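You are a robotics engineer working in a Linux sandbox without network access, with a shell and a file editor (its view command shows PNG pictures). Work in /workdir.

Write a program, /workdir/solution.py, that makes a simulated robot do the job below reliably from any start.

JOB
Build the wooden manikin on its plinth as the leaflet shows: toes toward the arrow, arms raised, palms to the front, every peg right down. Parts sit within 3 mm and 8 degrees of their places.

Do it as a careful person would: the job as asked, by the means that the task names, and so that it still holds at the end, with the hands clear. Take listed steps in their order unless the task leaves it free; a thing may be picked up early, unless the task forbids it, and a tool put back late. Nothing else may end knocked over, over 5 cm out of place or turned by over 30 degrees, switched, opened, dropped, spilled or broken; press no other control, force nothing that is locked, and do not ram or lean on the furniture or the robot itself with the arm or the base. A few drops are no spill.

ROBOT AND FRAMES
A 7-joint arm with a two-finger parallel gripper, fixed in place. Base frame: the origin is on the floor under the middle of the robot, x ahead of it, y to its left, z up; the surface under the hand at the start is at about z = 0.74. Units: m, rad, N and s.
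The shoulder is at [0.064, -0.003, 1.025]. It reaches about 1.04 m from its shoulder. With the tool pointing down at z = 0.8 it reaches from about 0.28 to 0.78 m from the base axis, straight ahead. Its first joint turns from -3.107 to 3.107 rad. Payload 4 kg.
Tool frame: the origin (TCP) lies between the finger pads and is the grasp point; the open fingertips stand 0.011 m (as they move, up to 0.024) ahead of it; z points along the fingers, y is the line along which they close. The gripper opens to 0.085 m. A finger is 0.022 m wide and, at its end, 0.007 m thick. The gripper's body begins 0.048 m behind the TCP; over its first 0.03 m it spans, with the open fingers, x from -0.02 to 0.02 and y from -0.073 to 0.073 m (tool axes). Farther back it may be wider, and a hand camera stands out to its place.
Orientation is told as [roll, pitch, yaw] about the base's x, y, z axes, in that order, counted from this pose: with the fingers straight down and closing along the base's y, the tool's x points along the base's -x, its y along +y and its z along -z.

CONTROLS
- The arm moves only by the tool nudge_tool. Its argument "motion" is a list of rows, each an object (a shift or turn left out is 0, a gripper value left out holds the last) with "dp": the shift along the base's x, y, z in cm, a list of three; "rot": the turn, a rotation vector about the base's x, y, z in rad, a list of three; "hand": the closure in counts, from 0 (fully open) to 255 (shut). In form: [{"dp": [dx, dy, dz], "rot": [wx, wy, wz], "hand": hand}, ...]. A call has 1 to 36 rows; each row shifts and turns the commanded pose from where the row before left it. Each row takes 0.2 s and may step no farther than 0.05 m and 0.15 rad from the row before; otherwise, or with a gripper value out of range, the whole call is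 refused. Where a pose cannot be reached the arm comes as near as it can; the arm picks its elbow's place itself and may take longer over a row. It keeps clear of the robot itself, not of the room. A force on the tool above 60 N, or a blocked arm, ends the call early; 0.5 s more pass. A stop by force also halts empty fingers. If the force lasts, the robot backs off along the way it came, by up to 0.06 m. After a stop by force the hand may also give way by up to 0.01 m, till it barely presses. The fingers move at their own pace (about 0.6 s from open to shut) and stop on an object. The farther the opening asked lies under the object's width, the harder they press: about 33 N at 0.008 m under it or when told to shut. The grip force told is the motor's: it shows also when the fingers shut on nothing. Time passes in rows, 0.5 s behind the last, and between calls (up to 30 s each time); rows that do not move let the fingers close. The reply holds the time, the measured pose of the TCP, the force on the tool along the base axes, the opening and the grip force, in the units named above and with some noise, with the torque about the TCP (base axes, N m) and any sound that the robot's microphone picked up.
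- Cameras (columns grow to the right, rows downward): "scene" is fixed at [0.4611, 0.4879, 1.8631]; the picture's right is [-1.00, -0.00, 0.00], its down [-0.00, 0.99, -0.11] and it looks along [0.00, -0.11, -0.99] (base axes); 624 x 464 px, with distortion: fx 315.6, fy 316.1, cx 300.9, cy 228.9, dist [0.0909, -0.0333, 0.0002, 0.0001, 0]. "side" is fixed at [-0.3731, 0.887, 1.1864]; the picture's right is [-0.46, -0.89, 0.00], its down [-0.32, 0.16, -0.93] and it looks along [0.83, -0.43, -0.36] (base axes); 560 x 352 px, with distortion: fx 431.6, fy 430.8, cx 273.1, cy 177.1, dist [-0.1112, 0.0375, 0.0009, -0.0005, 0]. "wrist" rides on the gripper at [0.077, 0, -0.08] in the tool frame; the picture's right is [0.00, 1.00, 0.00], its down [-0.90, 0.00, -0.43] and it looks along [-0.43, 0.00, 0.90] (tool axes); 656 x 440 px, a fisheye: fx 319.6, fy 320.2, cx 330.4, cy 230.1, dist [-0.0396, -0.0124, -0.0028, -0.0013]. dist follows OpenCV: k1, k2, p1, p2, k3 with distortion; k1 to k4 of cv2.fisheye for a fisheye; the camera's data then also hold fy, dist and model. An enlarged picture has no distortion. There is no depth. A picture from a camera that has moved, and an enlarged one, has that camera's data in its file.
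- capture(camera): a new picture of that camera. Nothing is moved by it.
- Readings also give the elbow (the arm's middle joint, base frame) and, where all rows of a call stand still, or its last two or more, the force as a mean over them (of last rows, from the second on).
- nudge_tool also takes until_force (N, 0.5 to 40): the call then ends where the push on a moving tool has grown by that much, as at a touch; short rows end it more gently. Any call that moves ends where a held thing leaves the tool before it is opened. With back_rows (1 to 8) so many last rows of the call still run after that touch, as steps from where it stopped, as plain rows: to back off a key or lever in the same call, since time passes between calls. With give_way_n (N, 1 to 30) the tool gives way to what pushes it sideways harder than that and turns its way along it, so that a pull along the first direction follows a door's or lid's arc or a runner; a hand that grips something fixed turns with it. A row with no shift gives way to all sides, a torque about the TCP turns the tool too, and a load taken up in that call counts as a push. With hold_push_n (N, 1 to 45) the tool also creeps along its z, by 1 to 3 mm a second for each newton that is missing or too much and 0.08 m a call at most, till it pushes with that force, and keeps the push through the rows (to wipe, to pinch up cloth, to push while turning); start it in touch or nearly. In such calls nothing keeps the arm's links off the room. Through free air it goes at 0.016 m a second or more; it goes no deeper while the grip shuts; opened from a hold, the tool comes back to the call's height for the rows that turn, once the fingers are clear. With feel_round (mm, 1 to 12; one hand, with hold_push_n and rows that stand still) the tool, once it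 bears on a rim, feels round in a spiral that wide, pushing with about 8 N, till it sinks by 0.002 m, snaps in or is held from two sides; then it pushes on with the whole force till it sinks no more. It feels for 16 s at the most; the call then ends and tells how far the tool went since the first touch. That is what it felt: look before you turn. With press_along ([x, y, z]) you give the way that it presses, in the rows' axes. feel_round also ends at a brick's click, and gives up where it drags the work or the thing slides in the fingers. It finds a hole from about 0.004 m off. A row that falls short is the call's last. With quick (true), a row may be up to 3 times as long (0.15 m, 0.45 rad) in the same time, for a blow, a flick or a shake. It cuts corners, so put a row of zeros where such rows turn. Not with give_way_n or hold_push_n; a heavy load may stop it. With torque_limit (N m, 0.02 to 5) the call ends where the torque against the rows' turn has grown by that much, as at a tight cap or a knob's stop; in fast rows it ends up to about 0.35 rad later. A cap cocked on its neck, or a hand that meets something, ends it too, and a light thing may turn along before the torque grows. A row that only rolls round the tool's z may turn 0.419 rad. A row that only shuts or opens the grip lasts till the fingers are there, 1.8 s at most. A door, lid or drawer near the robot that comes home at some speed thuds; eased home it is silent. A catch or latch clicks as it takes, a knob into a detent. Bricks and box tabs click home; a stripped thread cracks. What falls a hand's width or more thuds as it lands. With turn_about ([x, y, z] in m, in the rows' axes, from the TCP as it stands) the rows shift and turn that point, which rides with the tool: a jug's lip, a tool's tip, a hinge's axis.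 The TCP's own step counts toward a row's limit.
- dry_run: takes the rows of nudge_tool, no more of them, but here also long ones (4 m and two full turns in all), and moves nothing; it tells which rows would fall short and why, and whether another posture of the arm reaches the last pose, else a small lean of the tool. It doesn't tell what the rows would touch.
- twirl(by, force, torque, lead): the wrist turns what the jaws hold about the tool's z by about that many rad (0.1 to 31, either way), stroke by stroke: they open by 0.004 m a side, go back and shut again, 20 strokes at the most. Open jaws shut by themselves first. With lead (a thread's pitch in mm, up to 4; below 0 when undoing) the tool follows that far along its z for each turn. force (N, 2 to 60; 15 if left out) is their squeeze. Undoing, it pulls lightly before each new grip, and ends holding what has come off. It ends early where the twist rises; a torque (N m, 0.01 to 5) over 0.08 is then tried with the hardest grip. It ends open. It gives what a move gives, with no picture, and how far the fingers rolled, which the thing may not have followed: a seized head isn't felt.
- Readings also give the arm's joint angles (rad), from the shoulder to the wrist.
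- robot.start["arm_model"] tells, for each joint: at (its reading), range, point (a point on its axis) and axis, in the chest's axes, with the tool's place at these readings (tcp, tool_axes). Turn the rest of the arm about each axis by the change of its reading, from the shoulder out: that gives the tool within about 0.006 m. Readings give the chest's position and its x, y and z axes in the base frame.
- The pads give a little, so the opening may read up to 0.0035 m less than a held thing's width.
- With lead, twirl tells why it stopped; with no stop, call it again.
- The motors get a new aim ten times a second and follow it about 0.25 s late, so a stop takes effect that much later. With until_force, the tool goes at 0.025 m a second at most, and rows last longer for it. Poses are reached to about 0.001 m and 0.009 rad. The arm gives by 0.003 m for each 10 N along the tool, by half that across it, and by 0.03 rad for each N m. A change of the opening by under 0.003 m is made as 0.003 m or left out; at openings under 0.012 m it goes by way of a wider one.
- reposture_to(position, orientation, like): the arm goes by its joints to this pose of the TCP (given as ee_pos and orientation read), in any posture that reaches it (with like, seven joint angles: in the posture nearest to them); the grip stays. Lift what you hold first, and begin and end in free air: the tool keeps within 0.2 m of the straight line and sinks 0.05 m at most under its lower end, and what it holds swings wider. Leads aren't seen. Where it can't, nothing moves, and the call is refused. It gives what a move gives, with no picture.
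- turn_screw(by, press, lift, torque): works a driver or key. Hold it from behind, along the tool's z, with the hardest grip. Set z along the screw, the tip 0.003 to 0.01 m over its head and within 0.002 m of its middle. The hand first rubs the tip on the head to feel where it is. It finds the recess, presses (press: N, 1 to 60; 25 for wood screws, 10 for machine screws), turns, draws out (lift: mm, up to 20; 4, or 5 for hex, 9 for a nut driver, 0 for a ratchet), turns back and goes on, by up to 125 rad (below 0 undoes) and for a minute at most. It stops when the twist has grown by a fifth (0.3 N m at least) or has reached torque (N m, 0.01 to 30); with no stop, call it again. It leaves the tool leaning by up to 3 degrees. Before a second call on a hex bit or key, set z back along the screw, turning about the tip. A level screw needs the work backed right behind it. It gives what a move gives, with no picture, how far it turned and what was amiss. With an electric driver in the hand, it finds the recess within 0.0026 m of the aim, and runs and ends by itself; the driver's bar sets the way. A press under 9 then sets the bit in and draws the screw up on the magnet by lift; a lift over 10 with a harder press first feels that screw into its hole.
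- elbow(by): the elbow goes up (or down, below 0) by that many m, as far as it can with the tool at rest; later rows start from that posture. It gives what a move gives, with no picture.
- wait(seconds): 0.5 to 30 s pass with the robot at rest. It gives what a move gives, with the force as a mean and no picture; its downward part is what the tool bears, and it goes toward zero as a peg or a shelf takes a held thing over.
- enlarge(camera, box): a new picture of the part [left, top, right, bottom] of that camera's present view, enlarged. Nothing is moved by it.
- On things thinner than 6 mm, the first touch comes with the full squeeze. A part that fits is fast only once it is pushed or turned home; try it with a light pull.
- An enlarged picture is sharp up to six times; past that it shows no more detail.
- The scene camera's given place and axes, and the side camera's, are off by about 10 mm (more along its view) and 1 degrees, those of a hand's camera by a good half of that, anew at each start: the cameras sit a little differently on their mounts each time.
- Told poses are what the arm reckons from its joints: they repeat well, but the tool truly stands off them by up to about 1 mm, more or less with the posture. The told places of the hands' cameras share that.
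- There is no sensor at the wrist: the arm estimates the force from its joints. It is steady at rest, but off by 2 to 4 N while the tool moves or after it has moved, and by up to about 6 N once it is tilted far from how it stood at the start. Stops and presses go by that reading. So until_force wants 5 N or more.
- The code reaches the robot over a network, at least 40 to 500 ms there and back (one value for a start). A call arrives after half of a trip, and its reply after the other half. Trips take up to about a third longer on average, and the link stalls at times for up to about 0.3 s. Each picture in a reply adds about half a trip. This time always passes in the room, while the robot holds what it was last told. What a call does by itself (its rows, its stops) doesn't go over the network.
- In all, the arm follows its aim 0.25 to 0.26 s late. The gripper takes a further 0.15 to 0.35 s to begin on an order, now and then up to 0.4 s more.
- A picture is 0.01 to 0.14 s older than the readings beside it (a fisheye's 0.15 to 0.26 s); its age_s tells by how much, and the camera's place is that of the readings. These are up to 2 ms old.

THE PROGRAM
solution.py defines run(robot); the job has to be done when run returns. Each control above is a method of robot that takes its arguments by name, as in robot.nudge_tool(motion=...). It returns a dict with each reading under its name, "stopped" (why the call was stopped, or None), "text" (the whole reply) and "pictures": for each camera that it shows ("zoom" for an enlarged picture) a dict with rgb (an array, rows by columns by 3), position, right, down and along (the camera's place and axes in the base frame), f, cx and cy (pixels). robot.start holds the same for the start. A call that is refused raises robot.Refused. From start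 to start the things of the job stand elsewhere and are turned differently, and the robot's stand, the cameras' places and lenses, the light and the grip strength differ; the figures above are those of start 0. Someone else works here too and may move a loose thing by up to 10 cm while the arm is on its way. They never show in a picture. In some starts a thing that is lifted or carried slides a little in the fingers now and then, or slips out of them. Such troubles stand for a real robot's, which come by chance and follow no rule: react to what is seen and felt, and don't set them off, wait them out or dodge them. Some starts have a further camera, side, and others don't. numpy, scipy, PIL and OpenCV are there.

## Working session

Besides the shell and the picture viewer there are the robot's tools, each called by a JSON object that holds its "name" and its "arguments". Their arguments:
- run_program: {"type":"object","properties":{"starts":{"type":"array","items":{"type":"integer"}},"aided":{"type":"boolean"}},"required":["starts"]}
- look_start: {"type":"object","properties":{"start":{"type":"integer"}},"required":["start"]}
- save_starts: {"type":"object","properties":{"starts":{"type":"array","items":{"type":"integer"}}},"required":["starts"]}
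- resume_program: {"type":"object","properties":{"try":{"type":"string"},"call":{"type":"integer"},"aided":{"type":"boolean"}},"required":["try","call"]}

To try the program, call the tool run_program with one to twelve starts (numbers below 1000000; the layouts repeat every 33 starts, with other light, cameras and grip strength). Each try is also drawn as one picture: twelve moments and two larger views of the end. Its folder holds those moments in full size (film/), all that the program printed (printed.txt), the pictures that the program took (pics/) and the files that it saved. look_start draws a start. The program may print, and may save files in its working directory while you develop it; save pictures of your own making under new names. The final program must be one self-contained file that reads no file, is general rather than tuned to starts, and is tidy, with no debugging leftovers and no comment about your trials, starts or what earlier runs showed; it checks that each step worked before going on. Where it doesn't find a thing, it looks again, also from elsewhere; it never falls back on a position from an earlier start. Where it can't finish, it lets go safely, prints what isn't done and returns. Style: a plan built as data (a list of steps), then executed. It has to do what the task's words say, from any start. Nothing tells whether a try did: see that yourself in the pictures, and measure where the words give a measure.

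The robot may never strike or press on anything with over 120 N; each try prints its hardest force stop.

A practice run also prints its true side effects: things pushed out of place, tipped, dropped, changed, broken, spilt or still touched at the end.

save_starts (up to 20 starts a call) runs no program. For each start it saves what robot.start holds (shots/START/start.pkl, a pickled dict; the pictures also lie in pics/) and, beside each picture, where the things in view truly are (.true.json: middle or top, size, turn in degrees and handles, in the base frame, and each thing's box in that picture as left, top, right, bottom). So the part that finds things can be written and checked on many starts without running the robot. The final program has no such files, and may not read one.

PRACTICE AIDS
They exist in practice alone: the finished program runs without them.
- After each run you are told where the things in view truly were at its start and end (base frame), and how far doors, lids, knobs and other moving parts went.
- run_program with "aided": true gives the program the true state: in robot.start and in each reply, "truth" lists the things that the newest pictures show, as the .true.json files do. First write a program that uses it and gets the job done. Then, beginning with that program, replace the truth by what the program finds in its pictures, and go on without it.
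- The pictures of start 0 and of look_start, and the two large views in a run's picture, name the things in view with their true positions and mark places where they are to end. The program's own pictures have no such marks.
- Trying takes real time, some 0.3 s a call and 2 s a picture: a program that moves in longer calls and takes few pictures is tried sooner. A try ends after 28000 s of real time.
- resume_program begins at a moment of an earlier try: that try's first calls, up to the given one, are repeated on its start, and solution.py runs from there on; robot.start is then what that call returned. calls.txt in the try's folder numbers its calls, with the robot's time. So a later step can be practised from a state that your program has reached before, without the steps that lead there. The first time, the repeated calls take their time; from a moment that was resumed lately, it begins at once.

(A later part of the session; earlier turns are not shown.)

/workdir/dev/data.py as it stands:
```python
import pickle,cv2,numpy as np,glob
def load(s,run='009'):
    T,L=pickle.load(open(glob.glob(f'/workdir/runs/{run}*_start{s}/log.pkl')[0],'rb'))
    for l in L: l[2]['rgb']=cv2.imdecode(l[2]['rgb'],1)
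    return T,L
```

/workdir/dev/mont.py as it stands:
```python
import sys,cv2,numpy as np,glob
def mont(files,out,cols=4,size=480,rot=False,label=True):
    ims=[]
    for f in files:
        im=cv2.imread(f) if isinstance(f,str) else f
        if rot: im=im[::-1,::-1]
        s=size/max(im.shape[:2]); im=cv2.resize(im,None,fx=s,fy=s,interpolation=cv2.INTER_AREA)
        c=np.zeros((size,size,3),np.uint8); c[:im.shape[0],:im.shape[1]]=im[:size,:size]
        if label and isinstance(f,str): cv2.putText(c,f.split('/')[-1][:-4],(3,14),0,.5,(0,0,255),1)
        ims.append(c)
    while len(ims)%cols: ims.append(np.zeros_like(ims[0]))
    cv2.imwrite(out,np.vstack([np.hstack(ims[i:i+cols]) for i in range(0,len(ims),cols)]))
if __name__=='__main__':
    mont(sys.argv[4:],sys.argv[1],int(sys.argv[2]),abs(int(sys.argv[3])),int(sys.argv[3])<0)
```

View /workdir/tmp/a.png

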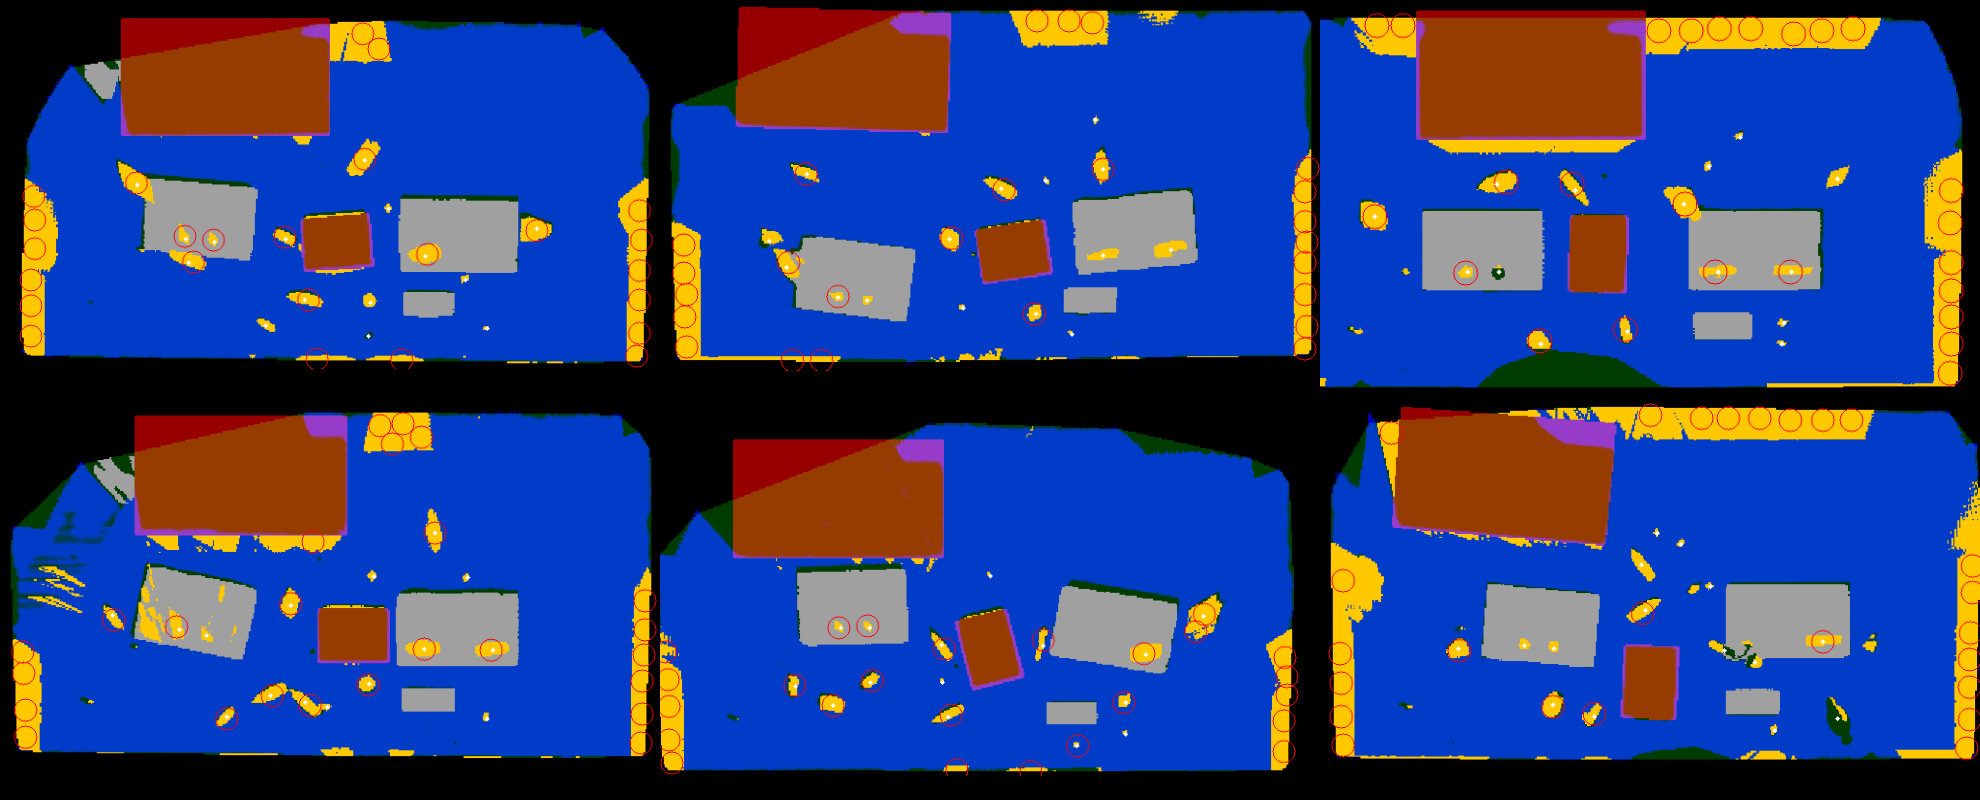

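```bash
cd /workdir; ls; ls dev dev/src tmp runs; wc -l dev/src/*.py; cat dev/lib.py; cat dev/dv.py
```

```text
dev
pics
runs
shots
solution.py
start0
tmp
dev:
P.json
Pout.json
__pycache__
base.py
collect.py
data.py
dv.py
exp1.py
exp2.py
fitshape.py
lib.py
mont.py
shp.py
src

dev/src:
00_head.py
10_models.py
20_vision.py
25_finding.py
30_arm.py

runs:
004_start3
005_start3
006_start3
007_start3
008_start14
008_start17
008_start6
009_start0
009_start1
009_start14
009_start27
009_start4
009_start9
010_start0
011_start0

tmp:
a.png
all_scene.png
all_side.png
all_wrist.png
b.png
built.py
c.py
c2.py
c3.py
col.pkl
fit0.png
fit1.png
g.py
gt.pkl
i.py
k.py
m.py
o.py
s.py
t.py
v.py
w.py
  121 dev/src/00_head.py
  161 dev/src/10_models.py
  246 dev/src/20_vision.py
  196 dev/src/25_finding.py
  106 dev/src/30_arm.py
  830 total
import glob,sys
_src=''.join(open(f).read() for f in sorted(glob.glob('/workdir/dev/src/*.py')))
open('/workdir/tmp/built.py','w').write(_src)
exec(compile(_src,'/workdir/tmp/built.py','exec'))
np.set_printoptions(precision=3,suppress=True,linewidth=200)
from mont import mont
import pickle,json,time
from lib import *
from data import load
KN={'foot':FOOT,'shin':SHIN,'thigh':THIGH,'hips':HIPS,'chest':CHEST,'head':HEAD,'upper arm':UPPER_ARM,'forearm':FOREARM,'hand':HAND}
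def kind_of(t): return KN.get(t['name'].replace('manikin ',''),PLINTH)
def views_of(s):
    T,L=load(s)
    st=pickle.load(open(f'/workdir/shots/{s}/start.pkl','rb'))
    tool=pose(Rotation.from_euler('xyz',st['orientation']).as_matrix()@DOWN,st['ee_pos'])
    mount=inverse(tool)@told_pose(st['pictures']['wrist'])
    return T,[(tag,P,View(p,told_pose(p)@inverse(mount),.085,np.eye(4))) for tag,P,p in L]
def draw(view,parts,others=(),crop=None,reach=1*MM):
    im=view.rgb[...,::-1].astype(np.uint8).copy()
    for part in parts:
        pts,_,_,m,c=edge_misses(view,part,reach,others)
        for q,mm,cc in zip(view.pixels(pts),m,c):
            cv2.circle(im,tuple(np.round(q*8).astype(int)),8,(0,200,0) if cc>.3 and abs(mm)<.4*MM else (0,0,255),-1,cv2.LINE_AA,3)
    if crop:
        u=view.pixels(parts[0].skin); c=(u.min(0)+u.max(0))/2; h=(u.max(0)-u.min(0)).max()/2+crop
        im=cv2.getRectSubPix(im,(int(2*h),int(2*h)),(float(c[0]),float(c[1])))
    return im
def truth_parts(t):
    k=kind_of(t); y=t['yaw']*DEG; tl=t['tilt']*DEG; Rs=[]
    for j in range(4 if t['tilt']>1 else 1):
        Rs.append(turn(Z*y)@turn(turn(Z*j*np.pi/2)@X*tl))
    if t['tilt']>60: Rs+=[turn(Z*(y+j*np.pi/2))@turn(X*tl) for j in range(1,4)]
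    return [Part(k,pose(R,np.array(t['centre'])-R@k.middle)) for R in Rs]
```

```bash
cd /workdir; cat dev/src/00_head.py dev/src/10_models.py
```

```text
"""Builds the wooden manikin on its plinth, in the leaflet's order.

The hand camera is calibrated on the plinth, and every part is found by fitting its outline to
enlarged pictures. Each step of PLAN takes one part, measures it in the fingers, pushes its peg
home and looks whether it sits. Lengths are in metres, except in the part drawings (millimetres).
Poses are 4 x 4 matrices in the base frame.
"""
import itertools
from dataclasses import dataclass
from functools import lru_cache

import cv2
import numpy as np
from scipy import ndimage
from scipy.spatial import ConvexHull, cKDTree
from scipy.spatial.transform import Rotation

MM = 0.001
DEG = np.pi / 180
X, Y, Z = np.eye(3)


class Trouble(Exception):
    """A step did not work, and may be tried again."""


# ---------------------------------------------------------------- geometry

def unit(v):
    v = np.asarray(v, float)
    return v / np.linalg.norm(v, axis=-1, keepdims=True)


def turn(vector):
    return cv2.Rodrigues(np.asarray(vector, float))[0]


def turn_vector(R):
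    return Rotation.from_matrix(R).as_rotvec()


def pose(R=np.eye(3), p=(0, 0, 0)):
    T = np.eye(4)
    T[:3, :3], T[:3, 3] = R, p
    return T


def flat_pose(x, y, z, yaw=0.0):
    return pose(turn(Z * yaw), (x, y, z))


def inverse(T):
    return pose(T[:3, :3].T, -T[:3, :3].T @ T[:3, 3])


def apply(T, points):
    return np.asarray(points) @ T[:3, :3].T + T[:3, 3]


def shifted(T, shift):
    return pose(T[:3, :3], T[:3, 3] + shift)


def difference(A, B):
    """The turn vector and the shift that lead from pose B to pose A."""
    return turn_vector(A[:3, :3] @ B[:3, :3].T), A[:3, 3] - B[:3, 3]


def tipped_up(direction):
    """The shortest turn that takes a direction to the vertical."""
    direction = unit(direction)
    axis = np.cross(direction, Z)
    sine = np.linalg.norm(axis)
    return turn((axis / sine if sine > 1e-9 else X) * np.arctan2(sine, direction[2]))


def heading(v):
    return float(np.arctan2(v[1], v[0]))


def wrapped(angle, period=2 * np.pi):
    return (angle + period / 2) % period - period / 2


def thinned(points, cell):
    return points[np.unique(np.round(points / cell), axis=0, return_index=True)[1]]


def box_corners(low, high):
    return np.array(list(itertools.product(*zip(low, high))), float)


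def skin(corners, cell):
    """Points all over the convex hull of some corners."""
    points = [corners]
    for a, b, c in corners[ConvexHull(corners).simplices]:
        n = int(max(np.linalg.norm([b - a, c - a, c - b], axis=1)) / cell * 1.5) + 1
        i, j = np.triu_indices(n + 1)
        points.append(a + np.outer(i, b - a) / n + np.outer(j - i, c - a) / n)
    return thinned(np.vstack(points), cell)


def faces(corners):
    """The planes (normal, offset) that bound the convex hull of some corners."""
    planes = ConvexHull(corners).equations
    return planes[np.unique(np.round(planes * (300, 300, 300, 20000)), axis=0, return_index=True)[1]]


def beyond(planes, points):
    """How far points lie outside a convex solid; less than the truth off its edges."""
    return (points @ planes[:, :3].T + planes[:, 3]).max(-1)


def crosses(planes, eye, points):
    """Whether the line of sight to each point runs through a convex solid."""
    start = planes[:, :3] @ eye + planes[:, 3]
    rate = (points - eye) @ planes[:, :3].T + 1e-12
    share = -start / rate
    enter = np.where(rate < 0, share, 0).max(1)
    return enter < np.where(rate > 0, share, 1).min(1).clip(None, 1)


# ---------------------------------------------------------------- the parts
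# A part's origin is the root of its peg, z runs up the figure and the figure faces -y.

TABLE = 0.74
TRAY_HEIGHT = 17 * MM
PLINTH_HEIGHT = 20 * MM
PEG = 10.5 * MM
LEAFLET = np.array([(x, y, z) for y in (-0.215, 0.215) for x, z in ((0, 0), (0.16, 0.25), (0.24, 0.25), (0.24, 0))])
MOUTH, BORE, CHAMFER = 3.75 * MM, 2.95 * MM, 0.8 * MM


def turned(rings, squash=1.0):
    """A turned piece from (height, radius) pairs; squash flattens it from front to back."""
    a = np.arange(32) * np.pi / 16
    return np.vstack([np.c_[r * np.cos(a), r * squash * np.sin(a), np.full(32, z)] for z, r in rings])


def ball(x, z, radius, top):
    a = np.linspace(-1.5, np.arcsin((top - z) / radius), 13)
    return turned(zip(z + radius * np.sin(a), radius * np.cos(a))) + X * x


def peg(x=0):
    return np.vstack([box_corners((x - 3, -3, -10.1), (x + 3, 3, 0)),
                      box_corners((x - 2.6, -2.6, -10.5), (x + 2.6, 2.6, -10.1))])


def shoe(sections, bevel=1.8):
    """A bevelled block from (y, half width at the sole, half width at the top, height) sections."""
    points = []
    for i, (y, sole, top, height) in enumerate(sections):
        inward = -1 if i == 0 else 1 if i == len(sections) - 1 else 0
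        for width, z, up in ((sole, 0, 1), (top, height, -1)):
            for a, b, c in bevel * np.array([(0, 1, 1), (1, 1, 0), (1, 0, 1), (.3, 1, .3), (.42, .42, .42)]):
                points += [(side * (width - a), y + inward * b, z + up * c) for side in (-1, 1)]
    return np.array(points)


@dataclass(eq=False)
class Kind:
    name: str
    pieces: list      # convex pieces
    sockets: list     # the middle of each socket's mouth
    ways: int         # in how many turns about z it looks the same
    rests: list       # directions that point up when it lies or stands on a flat top
    grips: list       # (point, closing line, cost)

    def __post_init__(self):
        self.pieces = [np.asarray(piece, float) * MM for piece in self.pieces]
        self.sockets = [np.array(socket, float) * MM for socket in self.sockets]
        self.grips = [(np.array(point) * MM, unit(line), cost) for point, line, cost in self.grips]
        self.corners = np.vstack(self.pieces)
        self.middle = (self.corners.min(0) + self.corners.max(0)) / 2
        self.skin = np.vstack([skin(piece, 2.5 * MM) for piece in self.pieces])
        self.faces = [faces(piece) for piece in self.pieces]
        self.radius = np.linalg.norm(self.corners - self.middle, axis=1).max()
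        self.turns = [flat_pose(0, 0, 0, 2 * np.pi * k / self.ways) for k in range(self.ways)]
        normals = -ConvexHull(self.corners).equations[:, :3]
        heights = ((self.skin.mean(0) - self.corners) @ normals.T).max(0)
        self.rests = [normals[np.argmin(heights + (normals @ unit(up) < 0.87))] for up in self.rests]

    def resting(self, up, yaw, x=0.0, y=0.0):
        """Its pose on the table with a direction of its own pointing up, and its middle over a place."""
        R = turn(Z * yaw) @ tipped_up(up)
        return pose(R, (*((x, y) - (R @ self.middle)[:2]), TABLE - (self.corners @ R[2]).min()))


def all_round(heights):
    """Grips across a round part at some (height, cost) pairs, closing from any side."""
    return [((0, 0, z), (np.cos(a), np.sin(a), 0), cost)
            for z, cost in heights for a in np.arange(12) * np.pi / 12]


PLINTH = Kind('plinth', [box_corners((-70, -52.5, -20), (70, 52.5, 0))],
              [(-17, 7.5, 0), (17, 7.5, 0)], 1, [Z], [])
ARROW = np.array([(-12, -38, 0), (12, -38, 0), (0, -50, 0)]) * MM
FOOT = Kind('foot',
            [shoe([(11, 7, 6.7, 14.3), (-8.1, 8.2, 7.8, 14.4), (-28.1, 10.2, 9.7, 8.7), (-40.2, 6.5, 6.2, 5.8)]),
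             ball(0, 21.2, 8, 26), peg()],
            [(0, 0, 26)], 1, [Z, (0, .28, .96), X, -X, (0, -.3, -1)], [])
SHIN = Kind('shin', [turned([(0, 6.25), (16, 8.45), (37.8, 9.05), (53, 7.2)]), ball(0, 58.7, 9.05, 64), peg()],
            [(0, 0, 64)], 4, [Z, (1, 0, .03), -Z], [])
THIGH = Kind('thigh', [turned([(0, 7.85), (16.4, 11.05), (39.1, 12.2), (54.5, 9.8)]), ball(0, 59.7, 10.5, 66), peg()],
             [(0, 0, 66)], 4, [Z, (1, 0, .05), -Z], [])
HIPS = Kind('hips',
            [turned([(0, 26.1), (6.4, 29.4), (19.7, 27.5), (23.8, 26.1), (36.5, 19.1)], .62),
             ball(0, 39, 15, 48), peg(-17), peg(17)],
            [(0, 0, 48)], 2, [Z, (0, 1, -.09), -Z], [])
CHEST = Kind('chest',
             [turned([(0, 16), (8, 21), (27.4, 27.3), (36.5, 28.3), (41.4, 27), (46.6, 20.1)], .64),
              ball(0, 53.3, 8, 58), ball(-35, 43.6, 9, 49), ball(35, 43.6, 9, 49), peg()],
             [(0, 0, 58), (-35, 0, 49), (35, 0, 49)], 2, [Z, (0, 1, .21), (.8, 0, .6)], [])
HEAD = Kind('head',
            [turned([(5.6, 5.9), (14.3, 12.2), (17.4, 13.8), (29.7, 16.5), (34.1, 16.7), (42.2, 13.9),
                     (45.4, 12.05), (48.1, 8.75), (50.6, 2.5)]), turned([(0, 6.2), (6.6, 6.2)]), peg()],
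            [], 4, [Z, (1, 0, .25)], [])
UPPER_ARM = Kind('upper arm',
                 [turned([(0, 7.25), (13, 8.2), (29.2, 7.15), (41.2, 5.85)]) @ turn(Y * 75.5 * DEG).T + (5.55, 0, 9.55),
                  turned([(0, 6.8), (5.9, 9.1), (9.5, 9), (14.4, 7.75), (17.9, 3.35), (18.3, .5)]),
                  ball(52, 23.7, 8, 28.5), peg()],
                 [(52, 0, 28.5)], 1, [Z, (-.45, 0, .89), Y, -Y, (.15, .58, -.8), (.15, -.58, -.8)], [])
FOREARM = Kind('forearm', [turned([(0, 6.45), (10.6, 7.7), (24.6, 7.55), (34.5, 6.1)]), ball(0, 41.5, 7.5, 46), peg()],
               [(0, 0, 46)], 4, [Z, X, -Z], [])
HAND = Kind('hand', [turned([(0, 7.5), (12.1, 10.8), (24.6, 10.05), (28.2, 9.1), (36, 4.05)], .55), peg()],
            [], 2, [Z, (0, 1, -.03)], [])
KINDS = (FOOT, SHIN, THIGH, HIPS, CHEST, HEAD, UPPER_ARM, FOREARM, HAND)


@dataclass(eq=False)
class Part:
    kind: Kind
    pose: np.ndarray

    @property
    def middle(self):
        return apply(self.pose, self.kind.middle)

    @property
    def pieces(self):
        return [apply(self.pose, piece) for piece in self.kind.pieces]

    @property
    def skin(self):
        return apply(self.pose, self.kind.skin)


# ---------------------------------------------------------------- the gripper, in the tool's frame

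FULL_OPENING = 0.085
PAD_LENGTH, PAD_WIDTH = 37.5 * MM, 22 * MM


def fingertip(opening):
    """How far the fingertips stand ahead of the TCP."""
    return np.sqrt(0.0575 ** 2 - (opening / 2 - 0.0055) ** 2) - 0.033


@lru_cache(maxsize=None)
def gripper_shape(opening_mm):
    w, tip = opening_mm / 2, fingertip(opening_mm * MM) / MM
    swing = np.arcsin((42.5 - 5.5) / 57.5) - np.arcsin((w - 5.5) / 57.5) - 0.13
    hinge = np.array([30.6 + 31.8 * np.cos(swing), -83 + 31.8 * np.sin(swing)])
    outlines = [(11, [(w, tip), (w + 7.5, tip), (w + 14.5, tip - 25), (w + 14.5, tip - 38), (w, tip - 38)]),
                (13.5, [(w + 2, tip - 37), (w + 16, tip - 33), (w + 32, tip - 47), (w + 2, tip - 50)]),
                (20, [(w + 2, tip - 40), (w + 32, tip - 47), hinge + (7, 0), (37, -95), (7, -80)])]
    pieces = [np.array([(x, side * y, z) for x in (-half, half) for y, z in outline])
              for half, outline in outlines for side in (-1, 1)]
    pieces += [box_corners((-31, -25, -95), (31, 25, -60)),
               turned([(-85, 39), (-140, 39), (-155, 46), (-310, 46)])[::4] * (1.05, 1.05, 1),
               box_corners((-58, -18, -114), (0, 18, -74)),
               box_corners((0, -45, -165), (73, 45, -135)),
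               np.vstack([box_corners((64, -14, -108), (100, 14, -83)), box_corners((30, -8, -125), (40, 8, -100))])]
    pieces = [piece * MM for piece in pieces]
    return pieces, [faces(piece) for piece in pieces]


def gripper(opening):
    """The convex pieces of the fingers, the body and the camera, and their faces."""
    return gripper_shape(round(opening / MM * 2) / 2)
```

```bash
cd /workdir; cat dev/src/20_vision.py
```

```text
# ---------------------------------------------------------------- pictures

def project(lens, local):
    """Pixels of points that are given in a camera's own axes."""
    xy, z = local[..., :2], local[..., 2:]
    if lens.get('model') == 'fisheye':
        r = np.linalg.norm(xy, axis=-1, keepdims=True) + 1e-9
        angle = np.arctan2(r, z).clip(0, 1.3)
        xy = xy / r * angle * np.polyval([*lens['dist'][::-1], 1], angle ** 2)
    else:
        xy = xy / np.maximum(z, 1e-3)
        if 'dist' in lens:
            r2 = (xy ** 2).sum(-1, keepdims=True).clip(0, 1.5)
            xy = xy * (1 + r2 * (lens['dist'][0] + r2 * lens['dist'][1]))
    return xy * (lens['f'], lens.get('fy', lens['f'])) + (lens['cx'], lens['cy'])


def told_pose(picture):
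    axes = np.c_[picture['right'], picture['down'], picture['along']]
    return pose(Rotation.from_matrix(axes).as_matrix(), picture['position'])


def sample(image, pixels, outside=0):
    """An image's values at rows by columns of pixels."""
    return cv2.remap(image, pixels.astype(np.float32), None, cv2.INTER_LINEAR, borderValue=(outside,) * 3)


def soft(x):
    return np.clip(0.5 + x, 0, 1)


def warmth(rgb):
    return (rgb[..., 0] - rgb[..., 2]) / (rgb[..., 0] + rgb[..., 2] + 20)


def wood_map(rgb):
    """1 where a pixel is warm in colour, as wood is, 0 where it isn't, and between where it is burnt out."""
    red, green, blue = np.moveaxis(rgb, -1, 0)
    white = max(np.percentile(green[::3, ::3], 99.9), 225)
    burnt = soft((red - 0.88 * white) / 12) * soft((red - green + 7) / 6)
    return np.maximum(soft((warmth(rgb) - 0.11) / 0.05), burnt * np.clip(0.62 + (green - blue) / 40, 0.62, 1))


def table_map(rgb):
    """1 where a pixel has the table's blue-green, else 0."""
    red, green = rgb[..., 0], rgb[..., 1]
    return soft(((green - red) / (green + red + 20) - 0.075 + 0.06 * soft((green - 200) / 60)) / 0.02)


class View:
    """A picture of the hand camera; error is how far the camera sits off its told mount."""

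    def __init__(self, picture, tool, opening, error):
        self.lens = {key: value for key, value in picture.items() if key != 'rgb'}
        self.rgb = cv2.GaussianBlur(picture['rgb'].astype(np.float32), (0, 0), 1.0)
        self.wood = wood_map(self.rgb)
        self.size = np.array(self.rgb.shape[1::-1])
        self.tool, self.opening = tool, opening
        self.mount = inverse(tool) @ told_pose(picture)
        self.correct(error)

    def correct(self, error):
        self.pose = self.tool @ error @ self.mount
        self.eye = self.pose[:3, 3]

    def local(self, points):
        return (points - self.eye) @ self.pose[:3, :3]

    def pixels(self, points):
        return project(self.lens, self.local(points))

    def scale(self, point):
        """Pixels per metre at a point."""
        return self.lens['f'] / max(self.local(point)[2], 0.01)

    def covered(self, pieces, margin=0):
        """The pixels that some convex pieces cover."""
        mask = np.zeros(self.wood.shape, np.uint8)
        for piece in pieces:
            if self.local(piece)[:, 2].max() > 0.01:
                cv2.fillConvexPoly(mask, cv2.convexHull(self.pixels(piece).clip(-9999, 9999).astype(np.int32)), 1)
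        return cv2.dilate(mask, np.ones((2 * margin + 1,) * 2, np.uint8)) > 0

    def unknown(self, parts=(), margin=3):
        """The pixels that tell nothing new: those of the fingers and of known parts, and the lens's dark rim."""
        pieces = [apply(self.tool, piece) for piece in gripper(self.opening)[0][:7]]
        mask = self.covered(pieces + [piece for part in parts for piece in part.pieces], margin)
        if 'dist' in self.lens:
            rows, columns = np.indices(mask.shape)
            mask |= np.hypot(columns - self.lens['cx'], rows - self.lens['cy']) > 0.97 * self.lens['f']
        return mask

    def shows(self, points, others=()):
        """Which points lie in the picture, and neither behind the fingers nor behind other parts."""
        at = self.pixels(points)
        seen = ((at > 3) & (at < self.size - 4)).all(1)
        back = inverse(self.tool)
        for planes in gripper(self.opening)[1][:7]:
            seen &= ~crosses(planes, apply(back, self.eye), apply(back, points))
        for other in others:
            rays = unit(points - self.eye)
            if (np.linalg.norm(np.cross(other.middle - self.eye, rays), axis=1) < other.kind.radius).any():
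                back = inverse(other.pose)
                for planes in other.kind.faces:
                    seen &= ~crosses(planes + (0, 0, 0, 0.2 * MM), apply(back, self.eye), apply(back, points))
        return seen


# ---------------------------------------------------------------- fitting outlines

def outline(view, part, spacing):
    """Points on a part's outline (in its own frame), their normals in the picture, and their pieces."""
    hulls = []
    for piece in part.kind.pieces:
        at = view.pixels(apply(part.pose, piece))
        order = cv2.convexHull(at.astype(np.float32), returnPoints=False).ravel()
        sides = np.roll(at[order], -1, 0) - at[order]
        lengths = np.linalg.norm(sides, axis=1) + 1e-9
        hulls.append((piece[order], at[order], sides, lengths, sides[:, ::-1] * (1, -1) / lengths[:, None]))
    found = []
    for k, (corners, at, sides, lengths, normals) in enumerate(hulls):
        run = np.r_[0, np.cumsum(lengths)]
        stops = np.arange(0.5, min(run[-1] / spacing, 600)) * (run[-1] / 600 if run[-1] > 600 * spacing else spacing)
        stops = stops[stops < run[-1]]
        j = np.searchsorted(run, stops) - 1
        share = ((stops - run[j]) / lengths[j])[:, None]
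        here, keep = at[j] + sides[j] * share, np.ones(len(j), bool)
        for m, (_, other, _, _, outward) in enumerate(hulls):
            if m != k:
                keep &= (here @ outward.T - (other * outward).sum(1)).max(1) > 1.5
        points = corners[j] * (1 - share) + np.roll(corners, -1, 0)[j] * share
        found.append(np.c_[points, normals[j], np.full(len(j), k)][keep])
    found = np.vstack(found)
    return found[:, :3], found[:, 3:5], found[:, 5].astype(int)


def find_edges(view, at, normals, reach, rough):
    """How many pixels along each normal the wood ends, and how clear that edge is (0 to 1)."""
    steps = np.linspace(-1.5, 1.5, 36) * reach
    grid = at[:, None] + normals[:, None] * steps[:, None]
    sums = np.cumsum(sample(view.wood if rough else view.rgb, grid), axis=1)
    fall = (2 * sums[:, 5:-6] - sums[:, :-11] - sums[:, 10:-1]) / 5
    places = (steps[5:-6] + steps[6:-5]) / 2
    if rough:
        strength = fall
    else:
        strength = np.linalg.norm(fall, axis=2)
        warmer = fall[..., 0] - fall[..., 2] > -0.1 * strength
        strength = strength * np.where(warmer, 1, 0.25) / 25
    best = (strength * np.exp(-0.6 * (places / reach) ** 2)).argmax(1)
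    j = best.clip(1, len(places) - 2)
    a, b, c = (strength[np.arange(len(at)), j + k] for k in (-1, 0, 1))
    fine = np.clip((a - c) / (2 * (a - 2 * b + c) - 1e-6), -1, 1)
    return places[j] + fine * (steps[1] - steps[0]), np.clip((b - 0.15) * 1.6, 0, 1) * (best == j)


def edge_misses(view, part, reach, others=()):
    """For the visible outline: points, their pieces, the ways in which they can be seen to move,
    how far off the picture's edges lie that way, and how clear these are."""
    scale = view.scale(part.middle)
    points, normals, pieces = outline(view, part, max(3.0, reach * scale / 3))
    points = apply(part.pose, points)
    seen = view.shows(points, others) & (points[:, 2] > TABLE - 4 * MM)
    points, normals, pieces = points[seen], normals[seen], pieces[seen]
    if not len(points):
        return points, pieces, points, np.zeros(0), np.zeros(0)
    local = view.local(points)
    misses, clear = find_edges(view, view.pixels(points), normals, max(3.0, reach * scale), reach > 2 * MM)
    ways = np.c_[normals, -(normals * local[:, :2]).sum(1) / local[:, 2]] @ view.pose[:3, :3].T
    return points, pieces, ways, misses * local[:, 2] / view.lens['f'], clear


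def weights(misses, clear, reach):
    """Robust weights: an edge that lies far off counts for little."""
    spread = max(reach * 0.45, 0.15 * MM)
    return clear / (1 + (misses / spread) ** 2) ** 2 / spread ** 2 / 4


def moved(T, step, pivot):
    R = turn(step[:3])
    return pose(R @ T[:3, :3], R @ (T[:3, 3] - pivot) + pivot + step[3:])


WIDE = (9, 9, 6, 6, 4, 2.5, 2.5, 1.2, 1.2, 0.6, 0.4)
NEAR = (4, 2.5, 1.5, 1.2, 0.8, 0.5, 0.4, 0.4)
FINE = (1.5, 1, 0.6, 0.4, 0.4)


def fit(part, views, others=(), reaches=NEAR, slack=(0.2, 0.02)):
    """The part where its outline best meets the edges in some pictures.

    The search narrows through reaches (mm); slack is how far it may be turned and shifted.
    """
    start, part = part, Part(part.kind, part.pose)
    stiffness = np.diag(np.repeat(slack, 3) ** -2.0) if np.ndim(slack) == 1 else slack
    for reach in np.array(reaches) * MM:
        away = np.r_[difference(part.pose, start.pose)[0], part.middle - start.middle]
        H, g = stiffness + np.diag(np.repeat((0.08, reach), 3) ** -2.0), -stiffness @ away
        for view in views:
            points, _, ways, misses, clear = edge_misses(view, part, reach, others)
            J = np.c_[np.cross(points - part.middle, ways), ways]
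            w = weights(misses, clear, reach)
            H, g = H + J.T @ (J * w[:, None]), g + J.T @ (w * misses)
        part.pose = moved(part.pose, np.linalg.solve(H, g), part.middle)
    return part


def support(part, views, others=(), piece=None):
    """The share of a part's visible outline, or of one piece's, that lies on an edge."""
    hits = total = 0.0
    for view in views:
        _, pieces, _, misses, clear = edge_misses(view, part, 1.0 * MM, others)
        use = slice(None) if piece is None else pieces == piece
        near = max(0.3 * MM, 1.3 / view.scale(part.middle))
        hits += (np.minimum(2 * clear, 1) * np.exp(-0.5 * (misses / near) ** 2))[use].sum()
        total += len(misses[use])
    return hits / (total + 5)


def calibrate(sightings, error, reaches):
    """Fits the camera's error together with the poses of (part, views) pairs; gives the error."""
    size = 6 * len(sightings) + 6
    usual = np.repeat((0.012, 0.008), 3) ** -2.0
    for reach in np.array(reaches) * MM:
        H = np.diag(np.r_[np.tile(np.repeat((0.1, 0.02), 3) ** -2.0, len(sightings)), usual])
        g = np.r_[np.zeros(size - 6), -usual * np.r_[turn_vector(error[:3, :3]), error[:3, 3]]]
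        for k, (part, views) in enumerate(sightings):
            own = np.r_[6 * k:6 * k + 6, size - 6:size]
            for view in views:
                view.correct(error)
                points, _, ways, misses, clear = edge_misses(view, part, reach)
                J = np.c_[np.cross(points - part.middle, ways), ways,
                          -np.cross(points - view.tool[:3, 3], ways) @ view.tool[:3, :3], -ways @ view.tool[:3, :3]]
                w = weights(misses, clear, reach)
                H[np.ix_(own, own)] += J.T @ (J * w[:, None])
                g[own] += J.T @ (w * misses)
        steps = np.linalg.solve(H, g).reshape(-1, 6)
        for (part, _), step in zip(sightings, steps):
            part.pose = moved(part.pose, step, part.middle)
        error = moved(error, steps[-1], np.zeros(3))
    for _, views in sightings:
        for view in views:
            view.correct(error)
    return error
```

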